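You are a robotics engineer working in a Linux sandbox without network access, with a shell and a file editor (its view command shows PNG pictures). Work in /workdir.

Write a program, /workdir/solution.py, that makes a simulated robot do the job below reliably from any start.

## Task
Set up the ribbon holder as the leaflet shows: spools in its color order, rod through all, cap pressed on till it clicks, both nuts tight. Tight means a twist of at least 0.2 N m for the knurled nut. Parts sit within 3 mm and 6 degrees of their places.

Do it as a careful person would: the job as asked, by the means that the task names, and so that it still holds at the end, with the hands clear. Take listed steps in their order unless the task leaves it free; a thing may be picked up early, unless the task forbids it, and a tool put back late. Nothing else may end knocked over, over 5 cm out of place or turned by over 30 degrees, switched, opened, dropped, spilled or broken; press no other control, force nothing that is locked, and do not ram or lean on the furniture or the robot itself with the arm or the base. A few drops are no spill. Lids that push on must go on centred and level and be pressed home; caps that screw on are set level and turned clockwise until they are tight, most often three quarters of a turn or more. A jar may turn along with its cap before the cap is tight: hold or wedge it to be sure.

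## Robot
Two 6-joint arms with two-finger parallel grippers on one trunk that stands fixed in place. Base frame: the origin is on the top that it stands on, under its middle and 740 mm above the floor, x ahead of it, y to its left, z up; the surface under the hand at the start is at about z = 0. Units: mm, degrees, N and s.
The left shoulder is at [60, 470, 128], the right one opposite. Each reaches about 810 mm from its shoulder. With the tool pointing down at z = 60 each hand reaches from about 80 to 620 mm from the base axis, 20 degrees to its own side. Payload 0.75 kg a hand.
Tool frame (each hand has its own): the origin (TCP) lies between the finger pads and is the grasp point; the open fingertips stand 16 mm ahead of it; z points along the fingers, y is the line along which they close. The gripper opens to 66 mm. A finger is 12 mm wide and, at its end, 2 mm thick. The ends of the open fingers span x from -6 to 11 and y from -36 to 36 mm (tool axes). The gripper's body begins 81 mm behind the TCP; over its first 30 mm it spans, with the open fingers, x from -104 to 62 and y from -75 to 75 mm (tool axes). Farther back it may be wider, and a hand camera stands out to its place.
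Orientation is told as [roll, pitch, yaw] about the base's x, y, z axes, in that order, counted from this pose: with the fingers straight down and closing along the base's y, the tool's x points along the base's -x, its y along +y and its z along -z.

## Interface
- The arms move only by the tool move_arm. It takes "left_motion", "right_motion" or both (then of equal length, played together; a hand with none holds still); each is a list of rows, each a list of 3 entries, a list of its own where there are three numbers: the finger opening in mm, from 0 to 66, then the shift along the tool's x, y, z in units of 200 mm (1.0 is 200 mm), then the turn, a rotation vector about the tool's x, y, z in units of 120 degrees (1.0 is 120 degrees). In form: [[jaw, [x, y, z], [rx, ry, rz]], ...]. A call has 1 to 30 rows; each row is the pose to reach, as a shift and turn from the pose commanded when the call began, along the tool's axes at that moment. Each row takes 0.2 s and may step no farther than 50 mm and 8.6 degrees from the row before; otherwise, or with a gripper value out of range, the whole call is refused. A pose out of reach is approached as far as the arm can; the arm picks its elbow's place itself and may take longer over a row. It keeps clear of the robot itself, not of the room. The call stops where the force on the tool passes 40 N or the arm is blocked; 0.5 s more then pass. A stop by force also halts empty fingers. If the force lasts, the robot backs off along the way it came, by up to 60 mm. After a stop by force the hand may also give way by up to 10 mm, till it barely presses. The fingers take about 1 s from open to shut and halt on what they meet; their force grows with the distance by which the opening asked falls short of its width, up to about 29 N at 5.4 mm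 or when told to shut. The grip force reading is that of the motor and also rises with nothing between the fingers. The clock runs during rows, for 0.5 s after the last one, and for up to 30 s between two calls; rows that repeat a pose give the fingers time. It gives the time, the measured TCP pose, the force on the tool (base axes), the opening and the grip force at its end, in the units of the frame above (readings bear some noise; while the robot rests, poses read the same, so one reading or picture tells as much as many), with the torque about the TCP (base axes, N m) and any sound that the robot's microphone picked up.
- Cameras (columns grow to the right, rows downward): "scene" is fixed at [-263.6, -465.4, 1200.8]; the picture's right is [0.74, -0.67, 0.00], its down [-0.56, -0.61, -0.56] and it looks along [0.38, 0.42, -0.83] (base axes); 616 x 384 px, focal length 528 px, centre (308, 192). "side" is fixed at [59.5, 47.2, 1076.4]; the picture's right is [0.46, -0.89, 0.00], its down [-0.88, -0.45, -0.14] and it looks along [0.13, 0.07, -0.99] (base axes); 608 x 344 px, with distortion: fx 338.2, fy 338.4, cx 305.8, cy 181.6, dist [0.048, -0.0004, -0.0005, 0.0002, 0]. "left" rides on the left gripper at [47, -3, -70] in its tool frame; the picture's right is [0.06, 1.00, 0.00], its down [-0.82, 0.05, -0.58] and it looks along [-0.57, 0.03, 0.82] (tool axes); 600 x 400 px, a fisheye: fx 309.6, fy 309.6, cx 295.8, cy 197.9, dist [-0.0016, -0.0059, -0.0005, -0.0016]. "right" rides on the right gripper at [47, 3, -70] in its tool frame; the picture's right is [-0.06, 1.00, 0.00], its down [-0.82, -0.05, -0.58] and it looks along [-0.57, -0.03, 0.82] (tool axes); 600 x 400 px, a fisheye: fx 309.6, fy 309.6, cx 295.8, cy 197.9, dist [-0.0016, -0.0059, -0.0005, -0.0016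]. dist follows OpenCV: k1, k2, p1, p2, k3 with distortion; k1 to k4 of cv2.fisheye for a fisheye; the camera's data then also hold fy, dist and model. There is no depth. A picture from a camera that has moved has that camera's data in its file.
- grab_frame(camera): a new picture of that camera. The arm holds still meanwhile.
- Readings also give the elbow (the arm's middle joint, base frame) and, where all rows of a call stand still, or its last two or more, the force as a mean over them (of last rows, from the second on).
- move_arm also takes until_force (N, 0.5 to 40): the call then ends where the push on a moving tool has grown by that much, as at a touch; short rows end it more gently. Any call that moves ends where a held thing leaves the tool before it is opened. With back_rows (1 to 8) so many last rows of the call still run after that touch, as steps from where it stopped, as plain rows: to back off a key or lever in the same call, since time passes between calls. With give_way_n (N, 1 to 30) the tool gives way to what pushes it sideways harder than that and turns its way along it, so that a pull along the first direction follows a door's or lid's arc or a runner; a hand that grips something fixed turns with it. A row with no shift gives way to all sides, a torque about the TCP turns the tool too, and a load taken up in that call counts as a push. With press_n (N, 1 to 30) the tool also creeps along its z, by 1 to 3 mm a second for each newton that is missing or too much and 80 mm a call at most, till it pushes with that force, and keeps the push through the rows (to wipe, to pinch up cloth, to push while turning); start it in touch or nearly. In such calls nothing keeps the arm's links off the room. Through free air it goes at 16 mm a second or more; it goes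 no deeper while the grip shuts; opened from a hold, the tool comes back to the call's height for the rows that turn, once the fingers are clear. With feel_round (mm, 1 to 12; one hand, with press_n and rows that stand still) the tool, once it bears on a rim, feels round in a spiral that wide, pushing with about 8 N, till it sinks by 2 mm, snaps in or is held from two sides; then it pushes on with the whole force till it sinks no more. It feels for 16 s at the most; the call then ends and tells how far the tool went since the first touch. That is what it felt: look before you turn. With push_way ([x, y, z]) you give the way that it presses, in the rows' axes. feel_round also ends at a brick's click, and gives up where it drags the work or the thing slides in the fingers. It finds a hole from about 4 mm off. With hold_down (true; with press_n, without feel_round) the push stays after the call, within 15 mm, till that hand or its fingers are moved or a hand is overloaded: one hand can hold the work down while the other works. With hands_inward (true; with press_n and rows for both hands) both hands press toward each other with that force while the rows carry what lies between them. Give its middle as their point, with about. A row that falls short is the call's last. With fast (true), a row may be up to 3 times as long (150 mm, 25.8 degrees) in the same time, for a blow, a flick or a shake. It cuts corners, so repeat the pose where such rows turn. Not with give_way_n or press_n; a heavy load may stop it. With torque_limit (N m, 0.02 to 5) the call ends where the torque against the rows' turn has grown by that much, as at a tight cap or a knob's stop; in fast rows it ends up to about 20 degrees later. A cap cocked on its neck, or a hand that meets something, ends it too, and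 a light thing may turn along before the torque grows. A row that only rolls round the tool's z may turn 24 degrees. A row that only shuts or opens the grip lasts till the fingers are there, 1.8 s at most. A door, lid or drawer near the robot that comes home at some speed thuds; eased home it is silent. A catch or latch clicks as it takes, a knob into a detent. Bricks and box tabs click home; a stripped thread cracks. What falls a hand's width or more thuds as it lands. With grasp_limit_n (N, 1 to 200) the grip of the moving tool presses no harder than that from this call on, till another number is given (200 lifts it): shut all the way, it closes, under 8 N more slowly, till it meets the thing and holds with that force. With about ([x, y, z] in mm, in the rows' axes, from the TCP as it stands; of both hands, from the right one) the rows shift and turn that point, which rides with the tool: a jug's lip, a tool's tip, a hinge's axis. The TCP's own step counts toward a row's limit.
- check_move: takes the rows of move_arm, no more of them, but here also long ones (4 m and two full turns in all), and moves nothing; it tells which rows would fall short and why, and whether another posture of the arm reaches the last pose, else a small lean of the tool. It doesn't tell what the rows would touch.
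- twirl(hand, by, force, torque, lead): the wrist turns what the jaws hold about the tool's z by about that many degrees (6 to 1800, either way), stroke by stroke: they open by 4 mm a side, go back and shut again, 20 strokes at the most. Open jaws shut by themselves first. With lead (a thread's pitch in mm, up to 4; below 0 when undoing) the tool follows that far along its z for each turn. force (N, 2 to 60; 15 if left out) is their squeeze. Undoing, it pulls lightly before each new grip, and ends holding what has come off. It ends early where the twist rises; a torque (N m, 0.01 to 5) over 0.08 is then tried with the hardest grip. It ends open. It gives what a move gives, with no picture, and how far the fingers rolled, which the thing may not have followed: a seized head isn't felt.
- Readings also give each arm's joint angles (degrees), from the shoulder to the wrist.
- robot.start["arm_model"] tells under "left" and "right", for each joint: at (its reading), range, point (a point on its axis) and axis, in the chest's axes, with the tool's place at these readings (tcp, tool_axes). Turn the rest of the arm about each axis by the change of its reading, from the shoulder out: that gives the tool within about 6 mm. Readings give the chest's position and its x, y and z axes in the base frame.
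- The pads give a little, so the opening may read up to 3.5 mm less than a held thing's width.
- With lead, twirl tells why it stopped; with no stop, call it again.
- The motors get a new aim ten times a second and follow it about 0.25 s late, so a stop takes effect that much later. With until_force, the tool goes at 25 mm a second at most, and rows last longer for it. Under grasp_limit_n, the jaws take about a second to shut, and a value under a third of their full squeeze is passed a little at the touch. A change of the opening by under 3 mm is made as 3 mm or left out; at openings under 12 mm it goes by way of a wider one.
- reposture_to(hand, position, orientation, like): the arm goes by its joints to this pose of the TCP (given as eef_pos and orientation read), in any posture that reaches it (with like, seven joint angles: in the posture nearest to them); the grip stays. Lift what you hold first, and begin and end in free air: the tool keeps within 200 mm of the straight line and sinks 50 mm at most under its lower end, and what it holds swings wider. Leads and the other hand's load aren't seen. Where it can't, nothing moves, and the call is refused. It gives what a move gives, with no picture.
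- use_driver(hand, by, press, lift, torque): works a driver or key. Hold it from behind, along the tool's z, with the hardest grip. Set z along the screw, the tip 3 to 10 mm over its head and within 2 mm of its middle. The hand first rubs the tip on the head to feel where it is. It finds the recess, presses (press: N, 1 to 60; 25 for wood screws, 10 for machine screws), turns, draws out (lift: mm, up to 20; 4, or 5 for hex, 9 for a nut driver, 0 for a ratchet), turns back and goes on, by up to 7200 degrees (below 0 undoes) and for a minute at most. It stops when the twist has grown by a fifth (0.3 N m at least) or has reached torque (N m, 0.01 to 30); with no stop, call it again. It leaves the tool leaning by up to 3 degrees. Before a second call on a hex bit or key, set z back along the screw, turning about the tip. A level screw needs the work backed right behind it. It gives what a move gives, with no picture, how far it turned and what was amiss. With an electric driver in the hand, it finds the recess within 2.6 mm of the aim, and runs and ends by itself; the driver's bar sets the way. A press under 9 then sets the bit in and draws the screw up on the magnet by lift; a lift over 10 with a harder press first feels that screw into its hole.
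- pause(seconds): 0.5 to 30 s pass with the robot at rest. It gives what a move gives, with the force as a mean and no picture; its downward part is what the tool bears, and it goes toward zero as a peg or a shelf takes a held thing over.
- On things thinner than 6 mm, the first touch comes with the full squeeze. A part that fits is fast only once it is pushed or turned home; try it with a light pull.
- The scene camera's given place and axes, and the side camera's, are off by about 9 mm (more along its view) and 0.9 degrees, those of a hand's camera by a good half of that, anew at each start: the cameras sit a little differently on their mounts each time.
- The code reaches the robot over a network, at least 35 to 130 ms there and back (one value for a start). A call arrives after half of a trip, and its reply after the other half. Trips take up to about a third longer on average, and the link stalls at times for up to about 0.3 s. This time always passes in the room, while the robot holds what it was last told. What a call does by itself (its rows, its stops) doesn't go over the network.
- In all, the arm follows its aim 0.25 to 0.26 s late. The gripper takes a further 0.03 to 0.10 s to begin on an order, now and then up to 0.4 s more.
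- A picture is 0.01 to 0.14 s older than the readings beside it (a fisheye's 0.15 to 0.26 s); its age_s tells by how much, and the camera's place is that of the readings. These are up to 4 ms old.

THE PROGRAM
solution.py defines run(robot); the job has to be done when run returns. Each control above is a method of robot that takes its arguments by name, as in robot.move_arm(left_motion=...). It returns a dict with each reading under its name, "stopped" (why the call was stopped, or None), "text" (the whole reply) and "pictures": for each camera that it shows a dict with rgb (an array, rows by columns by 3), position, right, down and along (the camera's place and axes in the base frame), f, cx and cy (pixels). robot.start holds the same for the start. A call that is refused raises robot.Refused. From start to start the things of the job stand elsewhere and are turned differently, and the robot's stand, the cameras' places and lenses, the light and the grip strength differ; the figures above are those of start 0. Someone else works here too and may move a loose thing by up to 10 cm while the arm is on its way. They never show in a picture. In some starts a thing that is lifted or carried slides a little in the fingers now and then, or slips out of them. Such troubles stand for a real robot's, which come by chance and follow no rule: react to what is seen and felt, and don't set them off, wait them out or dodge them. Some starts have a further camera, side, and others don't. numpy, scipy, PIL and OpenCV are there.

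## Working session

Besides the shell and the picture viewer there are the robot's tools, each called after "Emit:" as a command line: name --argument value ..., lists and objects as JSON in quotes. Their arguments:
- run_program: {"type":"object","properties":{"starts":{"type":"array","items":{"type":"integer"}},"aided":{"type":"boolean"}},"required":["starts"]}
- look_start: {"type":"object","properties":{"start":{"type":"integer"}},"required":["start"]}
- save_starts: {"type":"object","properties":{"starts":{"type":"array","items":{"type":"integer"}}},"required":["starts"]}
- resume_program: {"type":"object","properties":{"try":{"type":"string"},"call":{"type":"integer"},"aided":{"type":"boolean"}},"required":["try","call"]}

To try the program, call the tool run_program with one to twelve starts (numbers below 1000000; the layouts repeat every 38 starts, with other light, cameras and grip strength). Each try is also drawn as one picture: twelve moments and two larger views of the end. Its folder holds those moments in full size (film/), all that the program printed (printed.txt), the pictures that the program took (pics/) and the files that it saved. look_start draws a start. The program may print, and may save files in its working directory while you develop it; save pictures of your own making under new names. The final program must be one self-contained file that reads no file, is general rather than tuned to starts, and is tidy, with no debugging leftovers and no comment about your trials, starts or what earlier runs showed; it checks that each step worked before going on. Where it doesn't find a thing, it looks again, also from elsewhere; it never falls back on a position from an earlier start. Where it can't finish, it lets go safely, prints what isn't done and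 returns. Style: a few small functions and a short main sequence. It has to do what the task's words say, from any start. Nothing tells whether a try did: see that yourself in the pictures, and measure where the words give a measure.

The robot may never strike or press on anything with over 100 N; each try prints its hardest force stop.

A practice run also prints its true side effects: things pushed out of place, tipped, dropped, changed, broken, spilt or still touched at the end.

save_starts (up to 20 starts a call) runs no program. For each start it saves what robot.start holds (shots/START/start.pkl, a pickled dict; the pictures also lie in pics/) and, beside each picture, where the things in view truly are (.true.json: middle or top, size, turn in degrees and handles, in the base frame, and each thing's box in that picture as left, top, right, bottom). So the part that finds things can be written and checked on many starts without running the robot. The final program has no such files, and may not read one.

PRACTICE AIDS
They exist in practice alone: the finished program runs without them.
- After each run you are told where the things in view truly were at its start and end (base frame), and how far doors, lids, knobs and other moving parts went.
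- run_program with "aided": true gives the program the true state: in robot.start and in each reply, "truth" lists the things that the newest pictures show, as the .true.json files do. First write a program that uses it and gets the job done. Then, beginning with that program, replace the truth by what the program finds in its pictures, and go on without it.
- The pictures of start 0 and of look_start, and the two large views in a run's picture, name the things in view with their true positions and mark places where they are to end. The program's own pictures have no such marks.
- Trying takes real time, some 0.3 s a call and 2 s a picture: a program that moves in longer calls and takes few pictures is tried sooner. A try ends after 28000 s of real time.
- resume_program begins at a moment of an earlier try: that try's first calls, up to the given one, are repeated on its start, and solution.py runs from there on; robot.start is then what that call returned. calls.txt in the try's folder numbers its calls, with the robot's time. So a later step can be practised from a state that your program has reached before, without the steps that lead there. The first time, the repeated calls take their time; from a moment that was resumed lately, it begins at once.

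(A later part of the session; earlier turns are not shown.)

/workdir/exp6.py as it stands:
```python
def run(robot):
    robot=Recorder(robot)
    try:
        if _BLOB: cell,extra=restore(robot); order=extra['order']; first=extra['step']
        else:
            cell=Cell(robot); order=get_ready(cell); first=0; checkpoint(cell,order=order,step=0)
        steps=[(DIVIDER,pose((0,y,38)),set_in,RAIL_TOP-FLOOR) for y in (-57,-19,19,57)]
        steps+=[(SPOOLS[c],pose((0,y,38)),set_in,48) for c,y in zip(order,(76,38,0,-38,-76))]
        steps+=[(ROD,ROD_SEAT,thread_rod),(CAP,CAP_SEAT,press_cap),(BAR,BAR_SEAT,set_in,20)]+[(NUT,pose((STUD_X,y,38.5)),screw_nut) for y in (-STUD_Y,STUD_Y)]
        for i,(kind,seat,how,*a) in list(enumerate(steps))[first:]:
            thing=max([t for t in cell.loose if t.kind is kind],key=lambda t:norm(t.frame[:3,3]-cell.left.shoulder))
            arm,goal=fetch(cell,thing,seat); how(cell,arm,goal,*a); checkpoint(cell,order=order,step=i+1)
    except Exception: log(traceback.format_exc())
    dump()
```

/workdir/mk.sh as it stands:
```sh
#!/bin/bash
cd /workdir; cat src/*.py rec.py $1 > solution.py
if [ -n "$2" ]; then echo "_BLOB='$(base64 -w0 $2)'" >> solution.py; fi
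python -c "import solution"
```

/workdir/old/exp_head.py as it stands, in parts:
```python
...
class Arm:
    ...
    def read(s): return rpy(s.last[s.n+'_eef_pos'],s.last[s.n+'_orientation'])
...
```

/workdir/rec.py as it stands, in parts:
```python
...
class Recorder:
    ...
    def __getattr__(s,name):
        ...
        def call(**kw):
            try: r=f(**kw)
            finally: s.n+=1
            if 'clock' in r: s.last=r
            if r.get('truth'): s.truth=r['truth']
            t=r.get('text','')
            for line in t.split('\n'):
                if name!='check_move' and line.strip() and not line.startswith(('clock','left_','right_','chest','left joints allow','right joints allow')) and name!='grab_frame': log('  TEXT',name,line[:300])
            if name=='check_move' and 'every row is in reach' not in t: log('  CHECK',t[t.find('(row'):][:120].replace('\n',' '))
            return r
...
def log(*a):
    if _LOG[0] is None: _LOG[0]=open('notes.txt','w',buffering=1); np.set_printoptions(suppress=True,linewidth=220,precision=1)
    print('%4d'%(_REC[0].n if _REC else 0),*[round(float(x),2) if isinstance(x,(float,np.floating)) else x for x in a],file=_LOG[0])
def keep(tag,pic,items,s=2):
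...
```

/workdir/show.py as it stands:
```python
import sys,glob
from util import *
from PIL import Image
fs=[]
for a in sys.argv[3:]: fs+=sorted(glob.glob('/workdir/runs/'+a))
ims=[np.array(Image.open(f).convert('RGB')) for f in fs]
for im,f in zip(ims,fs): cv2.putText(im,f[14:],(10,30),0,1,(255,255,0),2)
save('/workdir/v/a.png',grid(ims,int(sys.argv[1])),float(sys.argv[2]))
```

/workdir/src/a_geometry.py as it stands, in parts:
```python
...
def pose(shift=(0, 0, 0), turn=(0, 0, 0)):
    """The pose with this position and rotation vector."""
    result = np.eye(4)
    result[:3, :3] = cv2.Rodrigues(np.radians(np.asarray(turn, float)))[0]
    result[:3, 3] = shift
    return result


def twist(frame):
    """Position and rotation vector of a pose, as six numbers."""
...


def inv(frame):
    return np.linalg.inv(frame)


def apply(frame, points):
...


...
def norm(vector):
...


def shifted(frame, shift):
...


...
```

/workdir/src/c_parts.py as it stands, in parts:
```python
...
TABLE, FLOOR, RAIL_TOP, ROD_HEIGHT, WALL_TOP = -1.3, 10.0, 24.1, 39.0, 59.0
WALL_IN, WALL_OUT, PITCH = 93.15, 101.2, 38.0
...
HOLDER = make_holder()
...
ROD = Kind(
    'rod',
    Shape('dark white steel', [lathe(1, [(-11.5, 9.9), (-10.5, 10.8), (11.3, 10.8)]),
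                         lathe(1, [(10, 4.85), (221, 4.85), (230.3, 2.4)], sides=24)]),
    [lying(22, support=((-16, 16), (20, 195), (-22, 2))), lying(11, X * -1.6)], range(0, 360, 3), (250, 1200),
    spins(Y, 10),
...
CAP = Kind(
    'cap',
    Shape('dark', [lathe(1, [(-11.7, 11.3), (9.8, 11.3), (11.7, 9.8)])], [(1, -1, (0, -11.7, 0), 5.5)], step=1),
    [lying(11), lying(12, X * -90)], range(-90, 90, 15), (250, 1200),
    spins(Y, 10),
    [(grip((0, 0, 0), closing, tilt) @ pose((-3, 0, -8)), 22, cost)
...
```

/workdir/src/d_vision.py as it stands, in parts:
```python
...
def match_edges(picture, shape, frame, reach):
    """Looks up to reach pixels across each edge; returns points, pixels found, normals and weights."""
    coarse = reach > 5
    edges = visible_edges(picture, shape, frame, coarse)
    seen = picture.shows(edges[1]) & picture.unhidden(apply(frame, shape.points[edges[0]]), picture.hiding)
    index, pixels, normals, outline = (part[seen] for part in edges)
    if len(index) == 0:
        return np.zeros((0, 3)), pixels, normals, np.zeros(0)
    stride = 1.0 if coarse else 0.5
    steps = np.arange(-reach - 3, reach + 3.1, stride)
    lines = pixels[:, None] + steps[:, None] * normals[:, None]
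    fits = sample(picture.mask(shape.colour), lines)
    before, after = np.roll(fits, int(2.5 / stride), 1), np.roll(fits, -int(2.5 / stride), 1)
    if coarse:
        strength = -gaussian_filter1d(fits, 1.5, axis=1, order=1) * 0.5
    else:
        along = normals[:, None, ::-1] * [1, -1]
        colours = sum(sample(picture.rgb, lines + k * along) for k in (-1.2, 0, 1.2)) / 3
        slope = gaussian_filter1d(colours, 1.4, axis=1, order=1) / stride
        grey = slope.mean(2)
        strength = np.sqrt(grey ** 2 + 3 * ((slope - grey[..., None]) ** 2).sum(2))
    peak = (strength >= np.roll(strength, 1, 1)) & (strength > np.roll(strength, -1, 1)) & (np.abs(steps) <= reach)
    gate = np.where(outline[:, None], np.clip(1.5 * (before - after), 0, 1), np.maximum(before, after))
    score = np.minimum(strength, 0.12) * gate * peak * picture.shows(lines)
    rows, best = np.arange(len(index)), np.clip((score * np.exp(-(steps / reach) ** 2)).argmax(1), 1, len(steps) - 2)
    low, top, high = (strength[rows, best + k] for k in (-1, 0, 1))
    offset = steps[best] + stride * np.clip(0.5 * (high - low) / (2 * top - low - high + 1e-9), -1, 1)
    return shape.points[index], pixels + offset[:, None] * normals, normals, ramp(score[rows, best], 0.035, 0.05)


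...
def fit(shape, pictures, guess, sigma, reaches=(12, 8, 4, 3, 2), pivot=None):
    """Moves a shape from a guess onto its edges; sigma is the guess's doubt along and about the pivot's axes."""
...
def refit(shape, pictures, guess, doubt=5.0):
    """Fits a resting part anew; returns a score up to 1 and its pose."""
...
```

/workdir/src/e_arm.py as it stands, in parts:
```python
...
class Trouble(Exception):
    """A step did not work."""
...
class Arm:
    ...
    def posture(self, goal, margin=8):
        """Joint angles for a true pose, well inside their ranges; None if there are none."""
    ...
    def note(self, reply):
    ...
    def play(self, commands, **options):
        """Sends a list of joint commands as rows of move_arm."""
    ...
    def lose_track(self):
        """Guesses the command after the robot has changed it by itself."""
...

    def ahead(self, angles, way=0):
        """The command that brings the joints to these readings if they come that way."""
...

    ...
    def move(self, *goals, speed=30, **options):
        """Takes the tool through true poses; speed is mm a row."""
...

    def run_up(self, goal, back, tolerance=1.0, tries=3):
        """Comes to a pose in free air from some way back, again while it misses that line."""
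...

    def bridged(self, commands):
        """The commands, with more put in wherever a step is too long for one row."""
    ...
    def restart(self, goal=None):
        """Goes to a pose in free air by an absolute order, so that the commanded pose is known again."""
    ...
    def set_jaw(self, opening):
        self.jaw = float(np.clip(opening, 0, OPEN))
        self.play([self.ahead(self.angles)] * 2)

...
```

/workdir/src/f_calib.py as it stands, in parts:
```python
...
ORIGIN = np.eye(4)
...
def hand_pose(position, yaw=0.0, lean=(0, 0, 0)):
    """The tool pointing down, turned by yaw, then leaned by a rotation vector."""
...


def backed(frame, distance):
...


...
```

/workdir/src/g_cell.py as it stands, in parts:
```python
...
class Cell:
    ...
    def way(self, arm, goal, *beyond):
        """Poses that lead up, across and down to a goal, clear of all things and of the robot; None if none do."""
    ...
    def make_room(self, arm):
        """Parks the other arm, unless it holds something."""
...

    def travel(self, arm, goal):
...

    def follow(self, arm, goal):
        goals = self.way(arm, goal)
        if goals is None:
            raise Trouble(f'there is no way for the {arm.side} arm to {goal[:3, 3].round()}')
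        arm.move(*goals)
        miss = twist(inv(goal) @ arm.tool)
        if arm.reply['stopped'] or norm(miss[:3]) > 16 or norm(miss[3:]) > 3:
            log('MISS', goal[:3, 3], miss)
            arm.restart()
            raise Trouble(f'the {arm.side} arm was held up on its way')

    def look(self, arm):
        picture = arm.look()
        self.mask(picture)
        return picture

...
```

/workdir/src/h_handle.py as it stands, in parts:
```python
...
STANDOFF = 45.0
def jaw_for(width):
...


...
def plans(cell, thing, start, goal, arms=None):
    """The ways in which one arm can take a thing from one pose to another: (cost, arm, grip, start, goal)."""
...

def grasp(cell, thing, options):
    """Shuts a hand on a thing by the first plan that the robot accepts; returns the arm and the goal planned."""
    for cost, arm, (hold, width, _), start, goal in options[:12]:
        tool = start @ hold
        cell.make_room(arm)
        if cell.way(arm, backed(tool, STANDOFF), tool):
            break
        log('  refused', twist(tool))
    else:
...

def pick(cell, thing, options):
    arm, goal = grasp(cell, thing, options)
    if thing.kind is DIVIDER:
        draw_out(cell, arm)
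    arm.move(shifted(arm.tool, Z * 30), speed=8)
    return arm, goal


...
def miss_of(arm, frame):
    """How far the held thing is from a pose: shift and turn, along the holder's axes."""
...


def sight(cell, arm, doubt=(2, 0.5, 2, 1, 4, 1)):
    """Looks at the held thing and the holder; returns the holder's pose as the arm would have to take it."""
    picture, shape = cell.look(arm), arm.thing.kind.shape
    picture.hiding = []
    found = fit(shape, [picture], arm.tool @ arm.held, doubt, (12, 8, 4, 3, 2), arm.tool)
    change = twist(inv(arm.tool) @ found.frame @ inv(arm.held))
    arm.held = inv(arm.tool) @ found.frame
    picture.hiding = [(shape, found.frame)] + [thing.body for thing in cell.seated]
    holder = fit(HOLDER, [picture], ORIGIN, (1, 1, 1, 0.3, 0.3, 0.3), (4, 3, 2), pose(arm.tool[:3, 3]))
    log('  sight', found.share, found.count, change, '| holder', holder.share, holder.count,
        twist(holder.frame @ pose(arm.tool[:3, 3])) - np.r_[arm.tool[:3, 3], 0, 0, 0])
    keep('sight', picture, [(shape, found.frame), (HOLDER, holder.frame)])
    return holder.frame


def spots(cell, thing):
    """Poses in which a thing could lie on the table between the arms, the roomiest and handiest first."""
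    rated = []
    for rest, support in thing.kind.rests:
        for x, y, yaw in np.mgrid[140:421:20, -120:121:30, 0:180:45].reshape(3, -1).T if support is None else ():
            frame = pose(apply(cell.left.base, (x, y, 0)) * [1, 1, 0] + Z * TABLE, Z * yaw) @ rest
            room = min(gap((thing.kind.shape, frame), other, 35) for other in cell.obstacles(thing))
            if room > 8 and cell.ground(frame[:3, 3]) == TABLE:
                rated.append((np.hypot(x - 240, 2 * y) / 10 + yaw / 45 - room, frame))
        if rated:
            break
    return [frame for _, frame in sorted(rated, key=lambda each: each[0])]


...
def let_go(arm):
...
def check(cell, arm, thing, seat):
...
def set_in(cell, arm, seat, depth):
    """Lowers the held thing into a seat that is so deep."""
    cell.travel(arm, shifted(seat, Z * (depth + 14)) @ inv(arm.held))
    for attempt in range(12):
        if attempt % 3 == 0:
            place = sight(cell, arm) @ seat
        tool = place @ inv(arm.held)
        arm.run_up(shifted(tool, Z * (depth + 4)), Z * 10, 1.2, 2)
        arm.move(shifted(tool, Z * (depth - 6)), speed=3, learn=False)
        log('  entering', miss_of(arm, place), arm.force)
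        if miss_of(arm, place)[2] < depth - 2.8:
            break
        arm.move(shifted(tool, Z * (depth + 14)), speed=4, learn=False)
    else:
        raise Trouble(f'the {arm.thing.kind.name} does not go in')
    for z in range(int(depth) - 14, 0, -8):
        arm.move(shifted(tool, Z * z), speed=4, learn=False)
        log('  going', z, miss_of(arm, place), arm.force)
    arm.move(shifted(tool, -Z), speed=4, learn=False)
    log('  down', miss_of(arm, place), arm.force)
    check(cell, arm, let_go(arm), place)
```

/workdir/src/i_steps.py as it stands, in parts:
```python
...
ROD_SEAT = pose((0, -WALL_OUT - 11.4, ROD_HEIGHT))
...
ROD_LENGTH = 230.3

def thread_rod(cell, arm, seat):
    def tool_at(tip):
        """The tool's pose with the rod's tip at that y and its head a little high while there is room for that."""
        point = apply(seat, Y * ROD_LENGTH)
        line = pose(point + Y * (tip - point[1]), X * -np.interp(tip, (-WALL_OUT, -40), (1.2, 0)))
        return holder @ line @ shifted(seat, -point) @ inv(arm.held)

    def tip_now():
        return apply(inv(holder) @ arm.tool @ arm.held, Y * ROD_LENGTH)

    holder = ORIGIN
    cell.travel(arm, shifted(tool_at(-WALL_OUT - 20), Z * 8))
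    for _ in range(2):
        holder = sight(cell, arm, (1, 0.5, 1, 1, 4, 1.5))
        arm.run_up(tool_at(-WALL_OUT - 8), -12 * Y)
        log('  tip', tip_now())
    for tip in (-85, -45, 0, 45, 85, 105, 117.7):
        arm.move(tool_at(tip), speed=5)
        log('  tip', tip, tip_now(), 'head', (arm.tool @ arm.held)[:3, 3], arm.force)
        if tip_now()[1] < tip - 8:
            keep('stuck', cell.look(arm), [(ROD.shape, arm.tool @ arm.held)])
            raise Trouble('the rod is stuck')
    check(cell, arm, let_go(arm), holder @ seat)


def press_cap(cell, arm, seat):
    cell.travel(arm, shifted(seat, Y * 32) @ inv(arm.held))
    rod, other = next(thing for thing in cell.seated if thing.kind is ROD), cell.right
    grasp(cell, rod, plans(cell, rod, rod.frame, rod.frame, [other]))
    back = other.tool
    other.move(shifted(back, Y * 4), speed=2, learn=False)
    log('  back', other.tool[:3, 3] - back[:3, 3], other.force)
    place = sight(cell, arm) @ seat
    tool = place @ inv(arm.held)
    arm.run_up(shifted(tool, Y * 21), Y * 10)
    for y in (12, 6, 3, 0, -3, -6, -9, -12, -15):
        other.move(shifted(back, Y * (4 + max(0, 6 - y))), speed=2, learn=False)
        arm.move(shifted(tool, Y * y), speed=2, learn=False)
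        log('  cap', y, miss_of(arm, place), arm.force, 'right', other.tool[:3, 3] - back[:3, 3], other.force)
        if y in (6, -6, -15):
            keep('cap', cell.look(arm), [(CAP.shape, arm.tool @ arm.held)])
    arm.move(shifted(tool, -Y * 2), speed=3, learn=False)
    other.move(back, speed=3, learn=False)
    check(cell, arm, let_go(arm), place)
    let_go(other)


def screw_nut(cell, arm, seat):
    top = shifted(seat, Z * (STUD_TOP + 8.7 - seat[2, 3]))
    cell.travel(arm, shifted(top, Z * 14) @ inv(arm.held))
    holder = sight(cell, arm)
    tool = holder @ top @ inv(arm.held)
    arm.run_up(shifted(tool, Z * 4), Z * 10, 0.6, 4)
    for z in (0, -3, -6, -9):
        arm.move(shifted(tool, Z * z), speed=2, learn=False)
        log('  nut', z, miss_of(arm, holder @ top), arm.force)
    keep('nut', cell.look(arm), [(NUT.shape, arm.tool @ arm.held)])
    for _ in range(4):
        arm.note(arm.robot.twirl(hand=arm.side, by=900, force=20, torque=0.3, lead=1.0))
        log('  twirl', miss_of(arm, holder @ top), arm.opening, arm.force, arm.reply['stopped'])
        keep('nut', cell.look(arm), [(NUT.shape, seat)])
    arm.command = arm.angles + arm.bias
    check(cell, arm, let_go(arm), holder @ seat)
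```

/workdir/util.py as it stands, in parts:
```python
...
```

```bash
cd /workdir; python - <<'E'
p='src/e_arm.py'; s=open(p).read()
s=s.replace("self.play([self.ahead(self.angles)] * 2)","self.play(self.bridged([self.ahead(self.angles)] * 2))")
open(p,'w').write(s)
p='src/g_cell.py'; s=open(p).read()
s=s.replace('''    def follow(self, arm, goal):
        goals = self.way(arm, goal)
''','''    def follow(self, arm, goal):
        if arm.lost:
            arm.restart()
        goals = self.way(arm, goal)
''')
s=s.replace('''    def look(self, arm):
''','''    def watch(self, arm, target, yaws, lean, distance):
        """Takes a hand to where its camera sees a point at a slant, facing the first of some headings that it can."""
        for yaw in yaws:
            tool = backed(hand_pose(target, yaw, pose(turn=Z * yaw)[:3, 1] * -lean), distance)
            if arm.posture(tool) is not None and self.way(arm, tool):
                return self.travel(arm, tool)
        raise Trouble(f'the {arm.side} camera cannot be brought to {np.round(target)}')

    def look(self, arm):
''')
open(p,'w').write(s)
p='src/d_vision.py'; s=open(p).read()
s=s.replace('''    score = np.minimum(strength, 0.12) * gate * peak''','''    if 'steel' in shape.colour and not coarse:
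        gate = np.maximum(gate, 0.7)
    score = np.minimum(strength, 0.12) * gate * peak''')
open(p,'w').write(s)
p='src/i_steps.py'; s=open(p).read()
a=s.index('def thread_rod('); b=s.index('def press_cap(')
s=s[:a]+'''def sight_rod(cell, arm):
    """Finds the rod in the hand, with the other hand's camera on its tip; returns the holder's pose for this arm."""
    pictures = [cell.look(each) for each in (arm, cell.left)]
    holders = []
    for picture in pictures:
        picture.hiding = [(ROD.shape, arm.tool @ arm.held)] + [thing.body for thing in cell.seated]
        found = fit(HOLDER, [picture], ORIGIN, (1.5, 1.5, 1.5, 0.3, 0.3, 0.3), (8, 4, 3, 2), pose(picture.frame[:3, 3]))
        holders.append(found.frame)
        log('  holder', found.share, found.count, apply(found.frame, (0, -WALL_OUT, ROD_HEIGHT)) - (0, -WALL_OUT, ROD_HEIGHT))
        picture.hiding = [(HOLDER, holders[0])]
    pictures[1].frame = holders[0] @ inv(holders[1]) @ pictures[1].frame
    fits = [fit(ROD.shape, pictures, arm.tool @ pose(turn=Y * droop) @ arm.held, (1, 0.5, 1, 1, 2, 1), (5, 4, 3, 2), arm.tool)
            for droop in np.arange(-9, 4, 0.75)]
    log('  counts', [each.count for each in fits])
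    found = max(fits, key=lambda each: each.count)
    log('  rod', found.share, found.count, twist(inv(arm.tool) @ found.frame @ inv(arm.held)), 'tip', apply(inv(holders[0]) @ found.frame, Y * ROD_LENGTH))
    for tag, picture in zip('ab', pictures):
        keep('rod' + tag, picture, [(ROD.shape, found.frame), (HOLDER, holders[0])])
    arm.held = inv(arm.tool) @ found.frame
    return holders[0]


def thread_rod(cell, arm, seat):
    def tool_at(tip):
        return holder @ shifted(seat, Y * (tip - ROD_LENGTH - seat[1, 3])) @ inv(arm.held)

    def tip_now():
        return apply(inv(holder) @ arm.tool @ arm.held, Y * ROD_LENGTH)

    holder = ORIGIN
    cell.travel(arm, shifted(tool_at(-WALL_OUT - 20), Z * 8))
    cell.watch(cell.left, (0, -WALL_OUT - 25, ROD_HEIGHT), (0, -15, 15, -30), 37, 80)
    for _ in range(2):
        holder = sight_rod(cell, arm)
        arm.run_up(tool_at(-WALL_OUT - 8), -10 * Y)
        log('  tip', tip_now())
    for tip in (-95, -85, -45, 0, 45, 85, 99, 105, 117.7):
        arm.move(tool_at(tip), speed=4, learn=False)
        log('  tip', tip, tip_now(), 'head', (inv(holder) @ arm.tool @ arm.held)[:3, 3], arm.force)
        if tip == -85:
            keep('in', cell.look(cell.left), [(ROD.shape, inv(holder) @ arm.tool @ arm.held)])
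            cell.watch(cell.left, (0, WALL_OUT + 5, ROD_HEIGHT), (-45, -30, -60, 0), 37, 80)
        if tip > 90:
            keep('far', cell.look(cell.left), [(ROD.shape, inv(holder) @ arm.tool @ arm.held)])
        if tip_now()[1] < tip - 5:
            keep('stuck', cell.look(arm), [(ROD.shape, arm.tool @ arm.held)])
            raise Trouble('the rod is stuck')
    check(cell, arm, let_go(arm), holder @ seat)


'''+s[b:]
s=s.replace("arm.command = arm.angles + arm.bias","arm.lose_track()")
open(p,'w').write(s)
E
./mk.sh exp6.py runs/018_start0/ck0373.pkl
```

```text
(no output)
```

Emit:
resume_program --try "018_start0" --call 372

```text
start 0: the program ran to its end; ended at 691 s after 73 calls; force stops 0; side effects: rd cap is still touched; picture: runs/021_start0/film.png
truly, at the start (base frame, mm): spool divider middle [158.0, 368.0, 27.0], turned -61.0 degrees; spool divider middle [174.0, 338.0, 27.0], turned -61.0 degrees; spool divider middle [191.0, 308.0, 27.0], turned -61.0 degrees; spool divider middle [207.0, 279.0, 27.0], turned -61.0 degrees; small ribbon spool middle [168.0, -135.0, 33.0], turned -160.0 degrees; small ribbon spool middle [112.0, 20.0, 33.0], turned -160.0 degrees; small ribbon spool middle [187.0, -186.0, 33.0], turned -160.0 degrees; small ribbon spool middle [131.0, -31.0, 33.0], turned -160.0 degrees; small ribbon spool middle [149.0, -83.0, 33.0], turned -160.0 degrees; spool rod middle [355.0, -167.0, 22.0], turned -158.0 degrees; guide bar middle [436.0, 134.0, 6.0], turned -96.0 degrees; rod cap middle [309.0, 354.0, 11.0], turned -156.0 degrees; knurled nut middle [468.0, 377.0, 7.0], turned 56.0 degrees; knurled nut middle [303.0, 461.0, 7.0], turned 140.0 degrees; divider block middle [183.0,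 323.0, 8.0], turned -61.0 degrees; spool cradle middle [148.0, -83.0, 7.0], turned -70.0 degrees
truly, at the end (base frame, mm): spool divider middle [348.0, 167.0, 34.0], turned -90.0 degrees; spool divider middle [348.0, 129.0, 34.0], turned -90.0 degrees; spool divider middle [349.0, 91.0, 34.0], turned -90.0 degrees; spool divider middle [347.0, 53.0, 34.0], turned -90.0 degrees; small ribbon spool middle [347.0, 185.0, 40.0], turned 0.0 degrees; small ribbon spool middle [350.0, 147.0, 40.0], turned -180.0 degrees; small ribbon spool middle [347.0, 108.0, 40.0], turned 0.0 degrees; small ribbon spool middle [350.0, 70.0, 40.0], turned 179.0 degrees; small ribbon spool middle [349.0, 33.0, 40.0], turned -180.0 degrees; spool rod middle [348.0, 105.0, 39.0], turned -180.0 degrees; guide bar middle [436.0, 134.0, 6.0], turned -96.0 degrees; rod cap middle [349.0, 256.0, 40.0], turned -56.0 degrees; knurled nut middle [468.0, 377.0, 7.0], turned 56.0 degrees; knurled nut middle [303.0, 461.0, 7.0], turned 140.0 degrees; divider block middle [197.0, 296.0, 8.0], turned -62.0 degrees; rod rest middle [354.0, -169.0, 12.0], turned -67.0 degrees
```

```bash
cd /workdir; cat runs/021_start0/notes.txt | cut -c1-220; python show.py 3 0.5 '021_start0/k*rodb.jpg' '021_start0/k*_in.jpg' '021_start0/k*_far.jpg'
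```

```text
 376 pick rod right cost 62 [  51.1 -378.    29.  -135.9   90.7   30.2]
 380   seen 0.32 [-0.4  0.3 -0.2] [ 0.   0.  -0.7]
 381   run up 1 [0.8 0.3 0.9]
 383   closed 20.4 [ 0.1 -0.5  1.3 -0.1 -0.2 -0.2] [2.6 0.9 0.7]
 393   holder 0.83 69 [ 3.8 -0.5 -0.7]
 393   holder 0.93 176 [-0.   0.2 -0.1]
 393   counts [91, 91, 95, 102, 104, 111, 118, 117, 154, 183, 222, 235, 272, 350, 352, 238, 212, 176]
 393   rod 0.8 352 [-0.4 -0.1  1.1 -0.3  0.5 -0.3] tip [  -8.  -121.5   46.2]
 396   run up 3 [-0.3 -1.5 -1.6]
 396   tip [  -1.3 -110.7   37.2]
 400   holder 0.91 73 [ 3.3 -0.5 -0.3]
 400   holder 0.93 199 [-0.1  0.2 -0.1]
 400   counts [117, 121, 131, 129, 144, 144, 174, 191, 202, 236, 284, 377, 377, 381, 237, 199, 200, 193]
 400   rod 0.8 381 [-0.1  0.1  0.3  0.  -0.1 -0. ] tip [  -0.8 -109.9   37.4]
 402   run up 2 [ 0.1 -0.6  0.2]
 402   tip [  -0.3 -109.8   39.2]
 403   tip -95 [  0.7 -95.4  38.8] head [   1.1 -325.7   38.6] [-6.1 -3.8  0.5]
 404   tip -85 [  0.  -84.4  39.4] head [   0.5 -314.7   38.9] [-6.3 -4.5  0.2]
 410   tip -45 [  0.3 -45.   38.4] head [   0.4 -275.3   38.7] [-6.5 -4.5  0.1]
 411   tip 0 [-1.1 -0.4 38.5] head [  -0.9 -230.7   38.7] [-5.4 -5.9  0.2]
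 412   tip 45 [-1.1 44.1 38.4] head [  -0.7 -186.2   38.9] [-6.1 -6.3 -1.4]
 413   tip 85 [-1.9 83.6 38.1] head [  -1.2 -146.7   38.2] [-6.2 -7.9 -0.9]
 414   tip 99 [-2.7 98.1 37.6] head [  -1.4 -132.2   38.3] [-7.5 -8.7 -0.5]
 417   tip 105 [ -1.5 102.6  36.7] head [  -1.7 -127.7   37.5] [-4.3 -7.4  0.1]
 420   tip 117.7 [ -2.3 117.7  37.7] head [  -1.6 -112.5   38.9] [-7.  -9.1 -1.6]
 427   check 0.56 45 [-2.1 -0.4 -0.9] [ 0.6 -0.1  1. ]
 427 CHECKPOINT {'order': ['red', 'orange', 'yellow', 'green', 'blue'], 'step': 10} real 126 clock 659.5
 430 pick cap left cost 57 [-37.  240.8  18.3 101.4 148.7   0. ]
 434   seen 0.32 [-0.5  0.6  0.3] [ 0.   0.  -2.6]
 436   run up 2 [ 0.6 -0.2  0.8]
 438   closed 21.5 [-0.3 -1.6 -0.4  0.1 -0.2  0.2] [-0.7  0.1  0.2]
 442 pick rod right cost 62 [   1.6 -113.3   46.2 -113.6  114.    25.1]
 446   seen 0.04 [ 0.  -0.6 -0.7] [-0.   0.  -1.1]
 446 Traceback (most recent call last):
  File "solution.py", line 1452, in run
    arm,goal=fetch(cell,thing,seat); how(cell,arm,goal,*a); checkpoint(cell,order=order,step=i+1)
                                     ~~~^^^^^^^^^^^^^^^^^^
  File "solution.py", line 1347, in press_cap
    grasp(cell, rod, plans(cell, rod, rod.frame, rod.frame, [other]))
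    ~~~~~^^^^^^^^^^^^^^^^^^^^^^^^^^^^^^^^^^^^^^^^^^^^^^^^^^^^^^^^^^^^
  File "solution.py", line 1146, in grasp
    raise Trouble(f'the {thing.kind.name} is not where it was')
<run_path>.Trouble: the rod is not where it was
```

View /workdir/v/a.png

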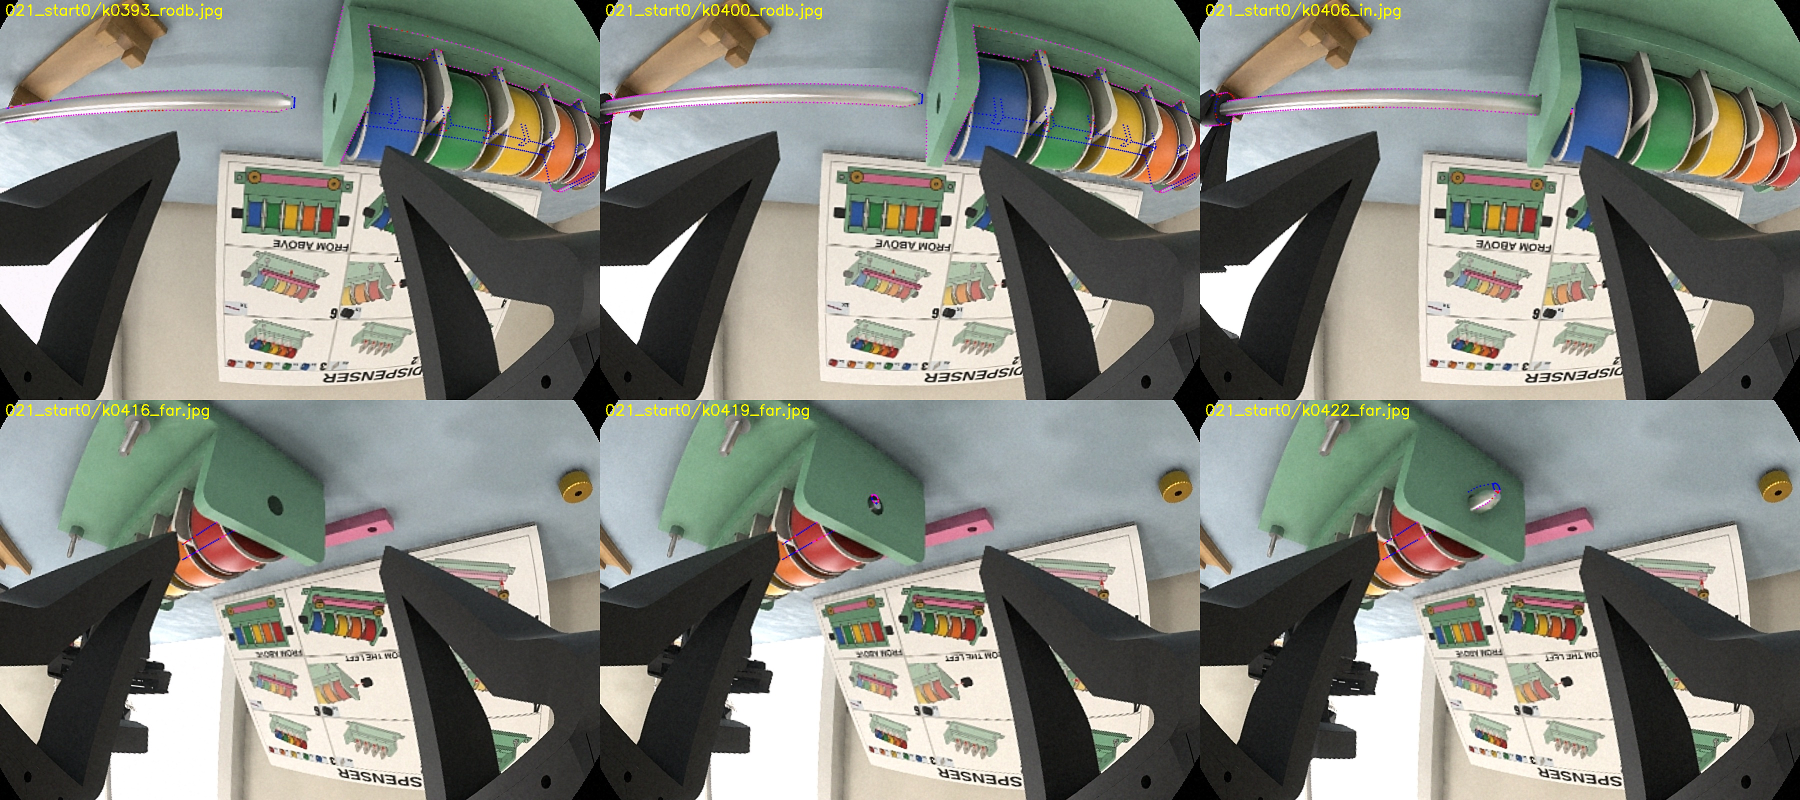

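```bash
cd /workdir; python - <<'E'
p='src/h_handle.py'; s=open(p).read()
a=s.index('def grasp('); b=s.index('def pick(')
s=s[:a]+'''def approach(cell, options):
    """Brings a hand before a thing by the first plan that the robot accepts; returns that plan."""
    for plan in options[:12]:
        _, arm, (hold, _, _), start, _ = plan
        tool = start @ hold
        cell.make_room(arm)
        if cell.way(arm, backed(tool, STANDOFF), tool):
            log('approach', arm.side, 'cost', round(plan[0]), twist(tool))
            cell.travel(arm, backed(tool, STANDOFF))
            return plan
        log('  refused', twist(tool))
    raise Trouble('no arm can get at it')


def shut_on(arm, tool, width):
    """Goes in to a pose and grips what is there; returns where the thing's grip point then is in the tool."""
    arm.jaw = float(jaw_for(width))
    arm.run_up(backed(tool, 22), -15 * tool[:3, 2], 1.5, 2)
    arm.move(tool, speed=5)
    arm.set_jaw(0)
    slip = twist(inv(arm.tool) @ tool)
    log('  closed', arm.opening, slip, arm.force)
    if not width - 4.5 < arm.opening < width + 2:
        raise Trouble('the fingers missed it')
    return pose(slip[:3] * [1, 0, 1], slip[3:] * [0, 1, 0])


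def grasp(cell, thing, options):
    """Shuts a hand on a loose thing; returns the arm and the goal planned."""
    log('pick', thing.kind.name)
    _, arm, (hold, width, _), start, goal = approach(cell, options)
    picture = cell.look(arm)
    score, thing.frame = refit(thing.kind.rough, [picture], start)
    log('  seen', score, twist(thing.frame)[:3] - twist(start)[:3], twist(thing.frame @ inv(start))[3:])
    keep('seen', picture, [thing.body])
    if score < 0.2:
        raise Trouble('it is not where it was')
    arm.held = shut_on(arm, thing.frame @ hold, width) @ inv(hold)
    arm.thing = thing
    return arm, goal


'''+s[b:]
s=s.replace('''def sight(cell, arm, doubt''','''def sight_holder(cell, arm, picture):
    """The holder's pose as the arm that took a picture has to take it."""
    picture.hiding = [thing.body for thing in cell.seated] + ([(arm.thing.kind.shape, arm.tool @ arm.held)] if arm.thing else [])
    holder = fit(HOLDER, [picture], ORIGIN, (1.5, 1.5, 1.5, 0.3, 0.3, 0.3), (8, 4, 3, 2), pose(arm.tool[:3, 3]))
    log('  holder', holder.share, holder.count, twist(holder.frame @ pose(arm.tool[:3, 3])) - np.r_[arm.tool[:3, 3], 0, 0, 0])
    picture.hiding = [(HOLDER, holder.frame)]
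    return holder.frame


def sight(cell, arm, doubt''')
a=s.index("    picture.hiding = [(shape, found.frame)]"); b=s.index('def spots(')
s=s[:a]+'''    log('  sight', found.share, found.count, change)
    holder = sight_holder(cell, arm, picture)
    keep('sight', picture, [(shape, found.frame), (HOLDER, holder)])
    return holder


'''+s[b:]
open(p,'w').write(s)
p='src/i_steps.py'; s=open(p).read()
a=s.index("    pictures = [cell.look(each) for each in (arm, cell.left)]"); b=s.index("    pictures[1].frame =")
s=s[:a]+'''    pictures = [cell.look(each) for each in (arm, cell.left)]
    holders = [sight_holder(cell, each, picture) for each, picture in zip((arm, cell.left), pictures)]
    pictures[1].hiding = pictures[0].hiding
'''+s[b:]
a=s.index("def press_cap("); b=s.index("    place = sight(cell, arm) @ seat")
s=s[:a]+'''def press_cap(cell, arm, seat):
    cell.travel(arm, shifted(seat, Y * 32) @ inv(arm.held))
    rod, other = next(thing for thing in cell.seated if thing.kind is ROD), cell.right
    _, _, (hold, width, _), start, _ = approach(cell, plans(cell, rod, ROD_SEAT, ROD_SEAT, [other]))
    other.held = shut_on(other, sight_holder(cell, other, cell.look(other)) @ start @ hold, width) @ inv(hold)
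    other.thing = rod
    back = other.tool
    other.move(shifted(back, Y * 4), speed=2, learn=False)
    log('  back', other.tool[:3, 3] - back[:3, 3], other.force)
'''+s[b:]
open(p,'w').write(s)
E
./mk.sh exp6.py runs/021_start0/ck0427.pkl; sed -n '50,58p' runs/021_start0/calls.txt; head -3 runs/021_start0/calls.txt; wc -l runs/021_start0/calls.txt;  sed -n '424,429p' runs/021_start0/calls.txt
```

```text
50 74.9 s grab_frame
51 78.2 s move_arm
52 79.3 s pause
53 79.3 s grab_frame
54 80.3 s check_move
55 84.0 s move_arm
56 84.1 s check_move
57 89.9 s move_arm
58 91.0 s pause
1 2.3 s reposture_to
2 3.4 s reposture_to
3 4.5 s pause
445 runs/021_start0/calls.txt
424 658.4 s move_arm
425 659.5 s pause
426 659.6 s grab_frame
427 662.2 s check_move
428 666.8 s move_arm
429 666.9 s check_move
```

Emit:
resume_program --try "021_start0" --call 426

```text
start 0: the program ran to its end; ended at 764 s after 67 calls; force stops 5, the hardest at 40 N; side effects: none; picture: runs/022_start0/film.png
truly, at the start (base frame, mm): spool divider middle [158.0, 368.0, 27.0], turned -61.0 degrees; spool divider middle [174.0, 338.0, 27.0], turned -61.0 degrees; spool divider middle [191.0, 308.0, 27.0], turned -61.0 degrees; spool divider middle [207.0, 279.0, 27.0], turned -61.0 degrees; small ribbon spool middle [168.0, -135.0, 33.0], turned -160.0 degrees; small ribbon spool middle [112.0, 20.0, 33.0], turned -160.0 degrees; small ribbon spool middle [187.0, -186.0, 33.0], turned -160.0 degrees; small ribbon spool middle [131.0, -31.0, 33.0], turned -160.0 degrees; small ribbon spool middle [149.0, -83.0, 33.0], turned -160.0 degrees; spool rod middle [355.0, -167.0, 22.0], turned -158.0 degrees; guide bar middle [436.0, 134.0, 6.0], turned -96.0 degrees;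 rod cap middle [309.0, 354.0, 11.0], turned -156.0 degrees; knurled nut middle [468.0, 377.0, 7.0], turned 56.0 degrees; knurled nut middle [303.0, 461.0, 7.0], turned 140.0 degrees; divider block middle [183.0, 323.0, 8.0], turned -61.0 degrees; spool cradle middle [148.0, -83.0, 7.0], turned -70.0 degrees
truly, at the end (base frame, mm): spool divider middle [348.0, 167.0, 34.0], turned -90.0 degrees; spool divider middle [348.0, 129.0, 34.0], turned -90.0 degrees; spool divider middle [349.0, 91.0, 34.0], turned -90.0 degrees; spool divider middle [347.0, 53.0, 34.0], turned -90.0 degrees; small ribbon spool middle [347.0, 185.0, 40.0], turned 0.0 degrees; small ribbon spool middle [350.0, 147.0, 40.0], turned -180.0 degrees; small ribbon spool middle [347.0, 108.0, 40.0], turned 0.0 degrees; small ribbon spool middle [350.0, 70.0, 40.0], turned 179.0 degrees; small ribbon spool middle [349.0, 33.0, 40.0], turned -180.0 degrees; spool rod middle [348.0, 105.0, 39.0], turned -180.0 degrees; guide bar middle [436.0, 134.0, 6.0], turned -96.0 degrees; rod cap middle [347.0, 233.0, 11.0], turned 179.0 degrees; knurled nut middle [468.0, 377.0, 7.0], turned 56.0 degrees; knurled nut middle [303.0, 461.0, 7.0], turned 140.0 degrees; leaflet middle [601.0, 127.0, 133.0], turned -93.0 degrees; globe middle [268.0, -490.0, 45.0], turned -90.0 degrees
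```

```bash
cd /workdir; cat runs/022_start0/notes.txt | cut -c1-260
```

```text
 427 pick cap
 430 approach left cost 57 [-37.  240.8  18.3 101.4 148.7   0. ]
 434   seen 0.35 [-0.4  0.6  0.3] [-0.   0.  -2.5]
 436   run up 2 [ 1.  -0.   0.6]
 438   closed 21.5 [-0.1 -1.  -0.2  0.2 -0.  -0. ] [0.1 0.6 0.3]
 442 approach right cost 63 [  -0.  -112.8   46.6 -113.4  113.4   25.1]
 446   holder 0.69 249 [ 0.9 -0.2  0.4 -0.   0.1 -0.1]
 447   run up 1 [-0.4  0.3  1.5]
 449   closed 20.4 [ 1.6 -0.7  0.6 -0.1  0.6 -0.2] [ 3.4  4.8 -0.5]
 450   back [-0.1  0.6 -0.3] [ -8.1 -15.5   0.6]
 452   sight 0.45 35 [-0.5 -0.1  0.8  0.1  1.  -0. ]
 452   holder 0.86 54 [ 0.2 -0.   0.7 -0.  -0.1 -0. ]
 453   run up 1 [-0.1  1.5  0.1]
 455   cap 12 [ 0.  12.  -0.2  0.2  0.1 -0. ] [-6.5  5.7 -1. ] right [ 0.   0.6 -0.3] [ -5.3 -10.6   7.6]
 457   cap 6 [ 0.6  6.2 -0.2  0.2  0.  -0.1] [-6.5  6.4 -1.9] right [ 0.2  0.6 -0.3] [ -7.3 -15.9   3. ]
 461   cap 3 [-0.1  4.4 -0.2  0.3 -0.  -0.1] [-5.3  6.7 -0.9] right [ 0.8  0.6 -0.5] [ -8.5 -18.9   6.1]
 463   cap 0 [-0.   2.6 -0.5  0.4 -0.   0.1] [-8.1  9.   2. ] right [ 1.   0.8 -0.5] [-13.9 -29.5   6.9]
 464   TEXT move_arm stops so far: 1, the hardest at 40 N
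 464   TEXT move_arm stopped in row 9 (right hand): the force on the tool passed its limit at 40 N (the readings are from after the stop); the commanded pose is now the measured one
 464 STOPPED right stopped in row 9 (right hand): the force on the tool passed its limit at 40 N (the readings are from after the stop); the commanded pose is now the measured one
 465   TEXT move_arm stops so far: 1, the hardest at 40 N
 465   cap -3 [-0.2  2.6 -0.3  0.5  0.   0.3] [-2.2  4.4 -0.9] right [ 1.2  1.1 -0.7] [-0.6 -0.6  0.5]
 466   TEXT move_arm stops so far: 2, the hardest at 40 N
 466   TEXT move_arm stopped in row 8 (right hand): the force on the tool passed its limit at 40 N (the readings are from after the stop); the commanded pose is now the measured one
 466 STOPPED right stopped in row 8 (right hand): the force on the tool passed its limit at 40 N (the readings are from after the stop); the commanded pose is now the measured one
 467   TEXT move_arm stops so far: 2, the hardest at 40 N
 467   cap -6 [-0.4  2.7 -0.4  0.7 -0.1  0.3] [-1.3  3.   3.5] right [ 1.5  1.1 -0.7] [-1.6 -0.6  1. ]
 468   TEXT pause stops so far: 2, the hardest at 40 N
 470   TEXT move_arm stops so far: 3, the hardest at 40 N
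 470   TEXT move_arm stopped in row 8 (right hand): the force on the tool passed its limit at 40 N (the readings are from after the stop); the commanded pose is now the measured one
 470 STOPPED right stopped in row 8 (right hand): the force on the tool passed its limit at 40 N (the readings are from after the stop); the commanded pose is now the measured one
 471   TEXT move_arm stops so far: 3, the hardest at 40 N
 471   cap -9 [-1.4  4.3 -0.8  1.2 -0.   0.4] [-4.3  5.1 -2.1] right [ 1.4  1.3 -0.6] [-1.2 -2.4  0.6]
 472   TEXT move_arm stops so far: 4, the hardest at 40 N
 472   TEXT move_arm stopped in row 9 (right hand): the force on the tool passed its limit at 40 N (the readings are from after the stop); the commanded pose is now the measured one
 472 STOPPED right stopped in row 9 (right hand): the force on the tool passed its limit at 40 N (the readings are from after the stop); the commanded pose is now the measured one
 473   TEXT move_arm stops so far: 4, the hardest at 40 N
 473   cap -12 [-1.7  5.6 -1.5  1.6 -0.1  0.5] [-3.4  6.3 -2.2] right [ 1.4  1.1 -0.4] [ 0.1 -0.8  0.6]
 474   TEXT move_arm stops so far: 5, the hardest at 40 N
 474   TEXT move_arm stopped in row 8 (right hand): the force on the tool passed its limit at 40 N (the readings are from after the stop); the commanded pose is now the measured one
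 474 STOPPED right stopped in row 8 (right hand): the force on the tool passed its limit at 40 N (the readings are from after the stop); the commanded pose is now the measured one
 475   TEXT move_arm stops so far: 5, the hardest at 40 N
 475   cap -15 [-1.5  6.7 -0.   2.  -0.2  0.7] [-5.2  7.3 -3. ] right [ 1.5  1.3 -0.4] [-1.1 -0.1  0.8]
 476   TEXT pause stops so far: 5, the hardest at 40 N
 478   TEXT move_arm stops so far: 5, the hardest at 40 N
 479   TEXT move_arm stops so far: 5, the hardest at 40 N
 480   TEXT move_arm stops so far: 5, the hardest at 40 N
 481   TEXT move_arm stops so far: 5, the hardest at 40 N
 482   TEXT move_arm stops so far: 5, the hardest at 40 N
 483   TEXT pause stops so far: 5, the hardest at 40 N
 484   check 0.07 10 [-0.1  1.9 -1.7] [-0.5  0.   0. ]
 485   TEXT move_arm stops so far: 5, the hardest at 40 N
 486   TEXT move_arm stops so far: 5, the hardest at 40 N
 487   TEXT move_arm stops so far: 5, the hardest at 40 N
 487 CHECKPOINT {'order': ['red', 'orange', 'yellow', 'green', 'blue'], 'step': 11} real 202 clock 750.9
 487 pick guide bar
 488   TEXT reposture_to stops so far: 5, the hardest at 40 N
 490   TEXT move_arm stops so far: 5, the hardest at 40 N
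 491 approach left cost 18 [  86.5    3.2   16.5 -133.5 -120.6   -0.2]
 493   TEXT move_arm stops so far: 5, the hardest at 40 N
 493 MISS [86.4  3.1 61.5] [17.5 -2.5  1.4 -0.7  1.  -0.1]
 494   TEXT reposture_to stops so far: 5, the hardest at 40 N
 494 Traceback (most recent call last):
  File "solution.py", line 1467, in run
    arm,goal=fetch(cell,thing,seat); how(cell,arm,goal,*a); checkpoint(cell,order=order,step=i+1)
             ~~~~~^^^^^^^^^^^^^^^^^
  File "solution.py", line 1259, in fetch
    return pick(cell, thing, options)
  File "solution.py", line 1172, in pick
    arm, goal = grasp(cell, thing, options)
                ~~~~~^^^^^^^^^^^^^^^^^^^^^^
  File "solution.py", line 1159, in grasp
    _, arm, (hold, width, _), start, goal = approach(cell, options)
                                            ~~~~~~~~^^^^^^^^^^^^^^^
  File "solution.py", line 1137, in approach
    cell.travel(arm, backed(tool, STANDOFF))
    ~~~~~~~~~~~^^^^^^^^^^^^^^^^^^^^^^^^^^^^^
  File "solution.py", line 953, in travel
    self.follow(arm, goal)
    ~~~~~~~~~~~^^^^^^^^^^^
  File "solution.py", line 966, in follow
    raise Trouble(f'the {arm.side} arm was held up on its way')
<run_path>.Trouble: the left arm was held up on its way
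```

```bash
cd /workdir; python - <<'E'
p='src/i_steps.py'; s=open(p).read()
a=s.index("    other.move(shifted(back, Y * 4)"); b=s.index("    check(cell, arm, let_go(arm), place)\n    let_go(other)")
s=s[:a]+'''    place = sight(cell, arm) @ seat
    tool = place @ inv(arm.held)
    arm.run_up(shifted(tool, Y * 21), Y * 10)
    for y in range(2, 20, 2):
        other.move(shifted(back, Y * y), speed=3, learn=False)
        log('  back', y, other.tool[:3, 3] - back[:3, 3], other.force)
        if other.force[1] < -19:
            break
    for y in (12, 6, *range(3, -30, -2)):
        arm.move(shifted(tool, Y * y), speed=3, learn=False)
        other.note(arm.reply)
        log('  cap', y, miss_of(arm, place), arm.force, 'right', other.tool[:3, 3] - back[:3, 3], other.force)
        if y in (3,) or norm(arm.force) > 33:
            keep('cap', cell.look(arm), [(CAP.shape, arm.tool @ arm.held)])
        if norm(arm.force) > 33:
            break
    arm.set_jaw(0)
    other.set_jaw(0)
'''+s[b:]
open(p,'w').write(s)
p='rec.py'; s=open(p).read()
s=s.replace("'left joints allow',","'left joints allow','stops so far',")
open(p,'w').write(s)
E
./mk.sh exp6.py runs/021_start0/ck0427.pkl
```

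```text
(no output)
```

Emit:
resume_program --try "021_start0" --call 426

```text
start 0: the program ran to its end; ended at 962 s after 152 calls; force stops 9, the hardest at 42 N; side effects: none; picture: runs/023_start0/film.png
truly, at the start (base frame, mm): spool divider middle [158.0, 368.0, 27.0], turned -61.0 degrees; spool divider middle [174.0, 338.0, 27.0], turned -61.0 degrees; spool divider middle [191.0, 308.0, 27.0], turned -61.0 degrees; spool divider middle [207.0, 279.0, 27.0], turned -61.0 degrees; small ribbon spool middle [168.0, -135.0, 33.0], turned -160.0 degrees; small ribbon spool middle [112.0, 20.0, 33.0], turned -160.0 degrees; small ribbon spool middle [187.0, -186.0, 33.0], turned -160.0 degrees; small ribbon spool middle [131.0, -31.0, 33.0], turned -160.0 degrees; small ribbon spool middle [149.0, -83.0, 33.0], turned -160.0 degrees; spool rod middle [355.0, -167.0, 22.0], turned -158.0 degrees; guide bar middle [436.0, 134.0, 6.0], turned -96.0 degrees; rod cap middle [309.0, 354.0, 11.0], turned -156.0 degrees; knurled nut middle [468.0, 377.0, 7.0], turned 56.0 degrees; knurled nut middle [303.0, 461.0, 7.0], turned 140.0 degrees; divider block middle [183.0, 323.0, 8.0], turned -61.0 degrees; spool cradle middle [148.0, -83.0, 7.0], turned -70.0 degrees
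truly, at the end (base frame, mm): spool divider middle [348.0, 167.0, 34.0], turned -90.0 degrees; spool divider middle [348.0, 129.0, 34.0], turned -90.0 degrees; spool divider middle [349.0, 91.0, 34.0], turned -90.0 degrees; spool divider middle [347.0, 53.0, 34.0], turned -90.0 degrees; small ribbon spool middle [347.0, 185.0, 40.0], turned 0.0 degrees; small ribbon spool middle [350.0, 147.0, 40.0], turned -180.0 degrees; small ribbon spool middle [347.0, 108.0, 40.0], turned 0.0 degrees; small ribbon spool middle [350.0, 70.0, 40.0], turned 179.0 degrees; small ribbon spool middle [349.0, 33.0, 40.0], turned -180.0 degrees; spool rod middle [349.0, 98.0, 39.0], turned -180.0 degrees; guide bar middle [269.0, 111.0, 26.0], turned -90.0 degrees; rod cap middle [348.0, 255.0, 12.0], turned 100.0 degrees; knurled nut middle [270.0, 28.0, 43.0], turned 169.0 degrees; knurled nut middle [289.0, 371.0, 7.0], turned 113.0 degrees; divider block middle [197.0, 296.0, 8.0], turned -62.0 degrees; globe middle [268.0, -490.0, 45.0], turned -90.0 degrees
```

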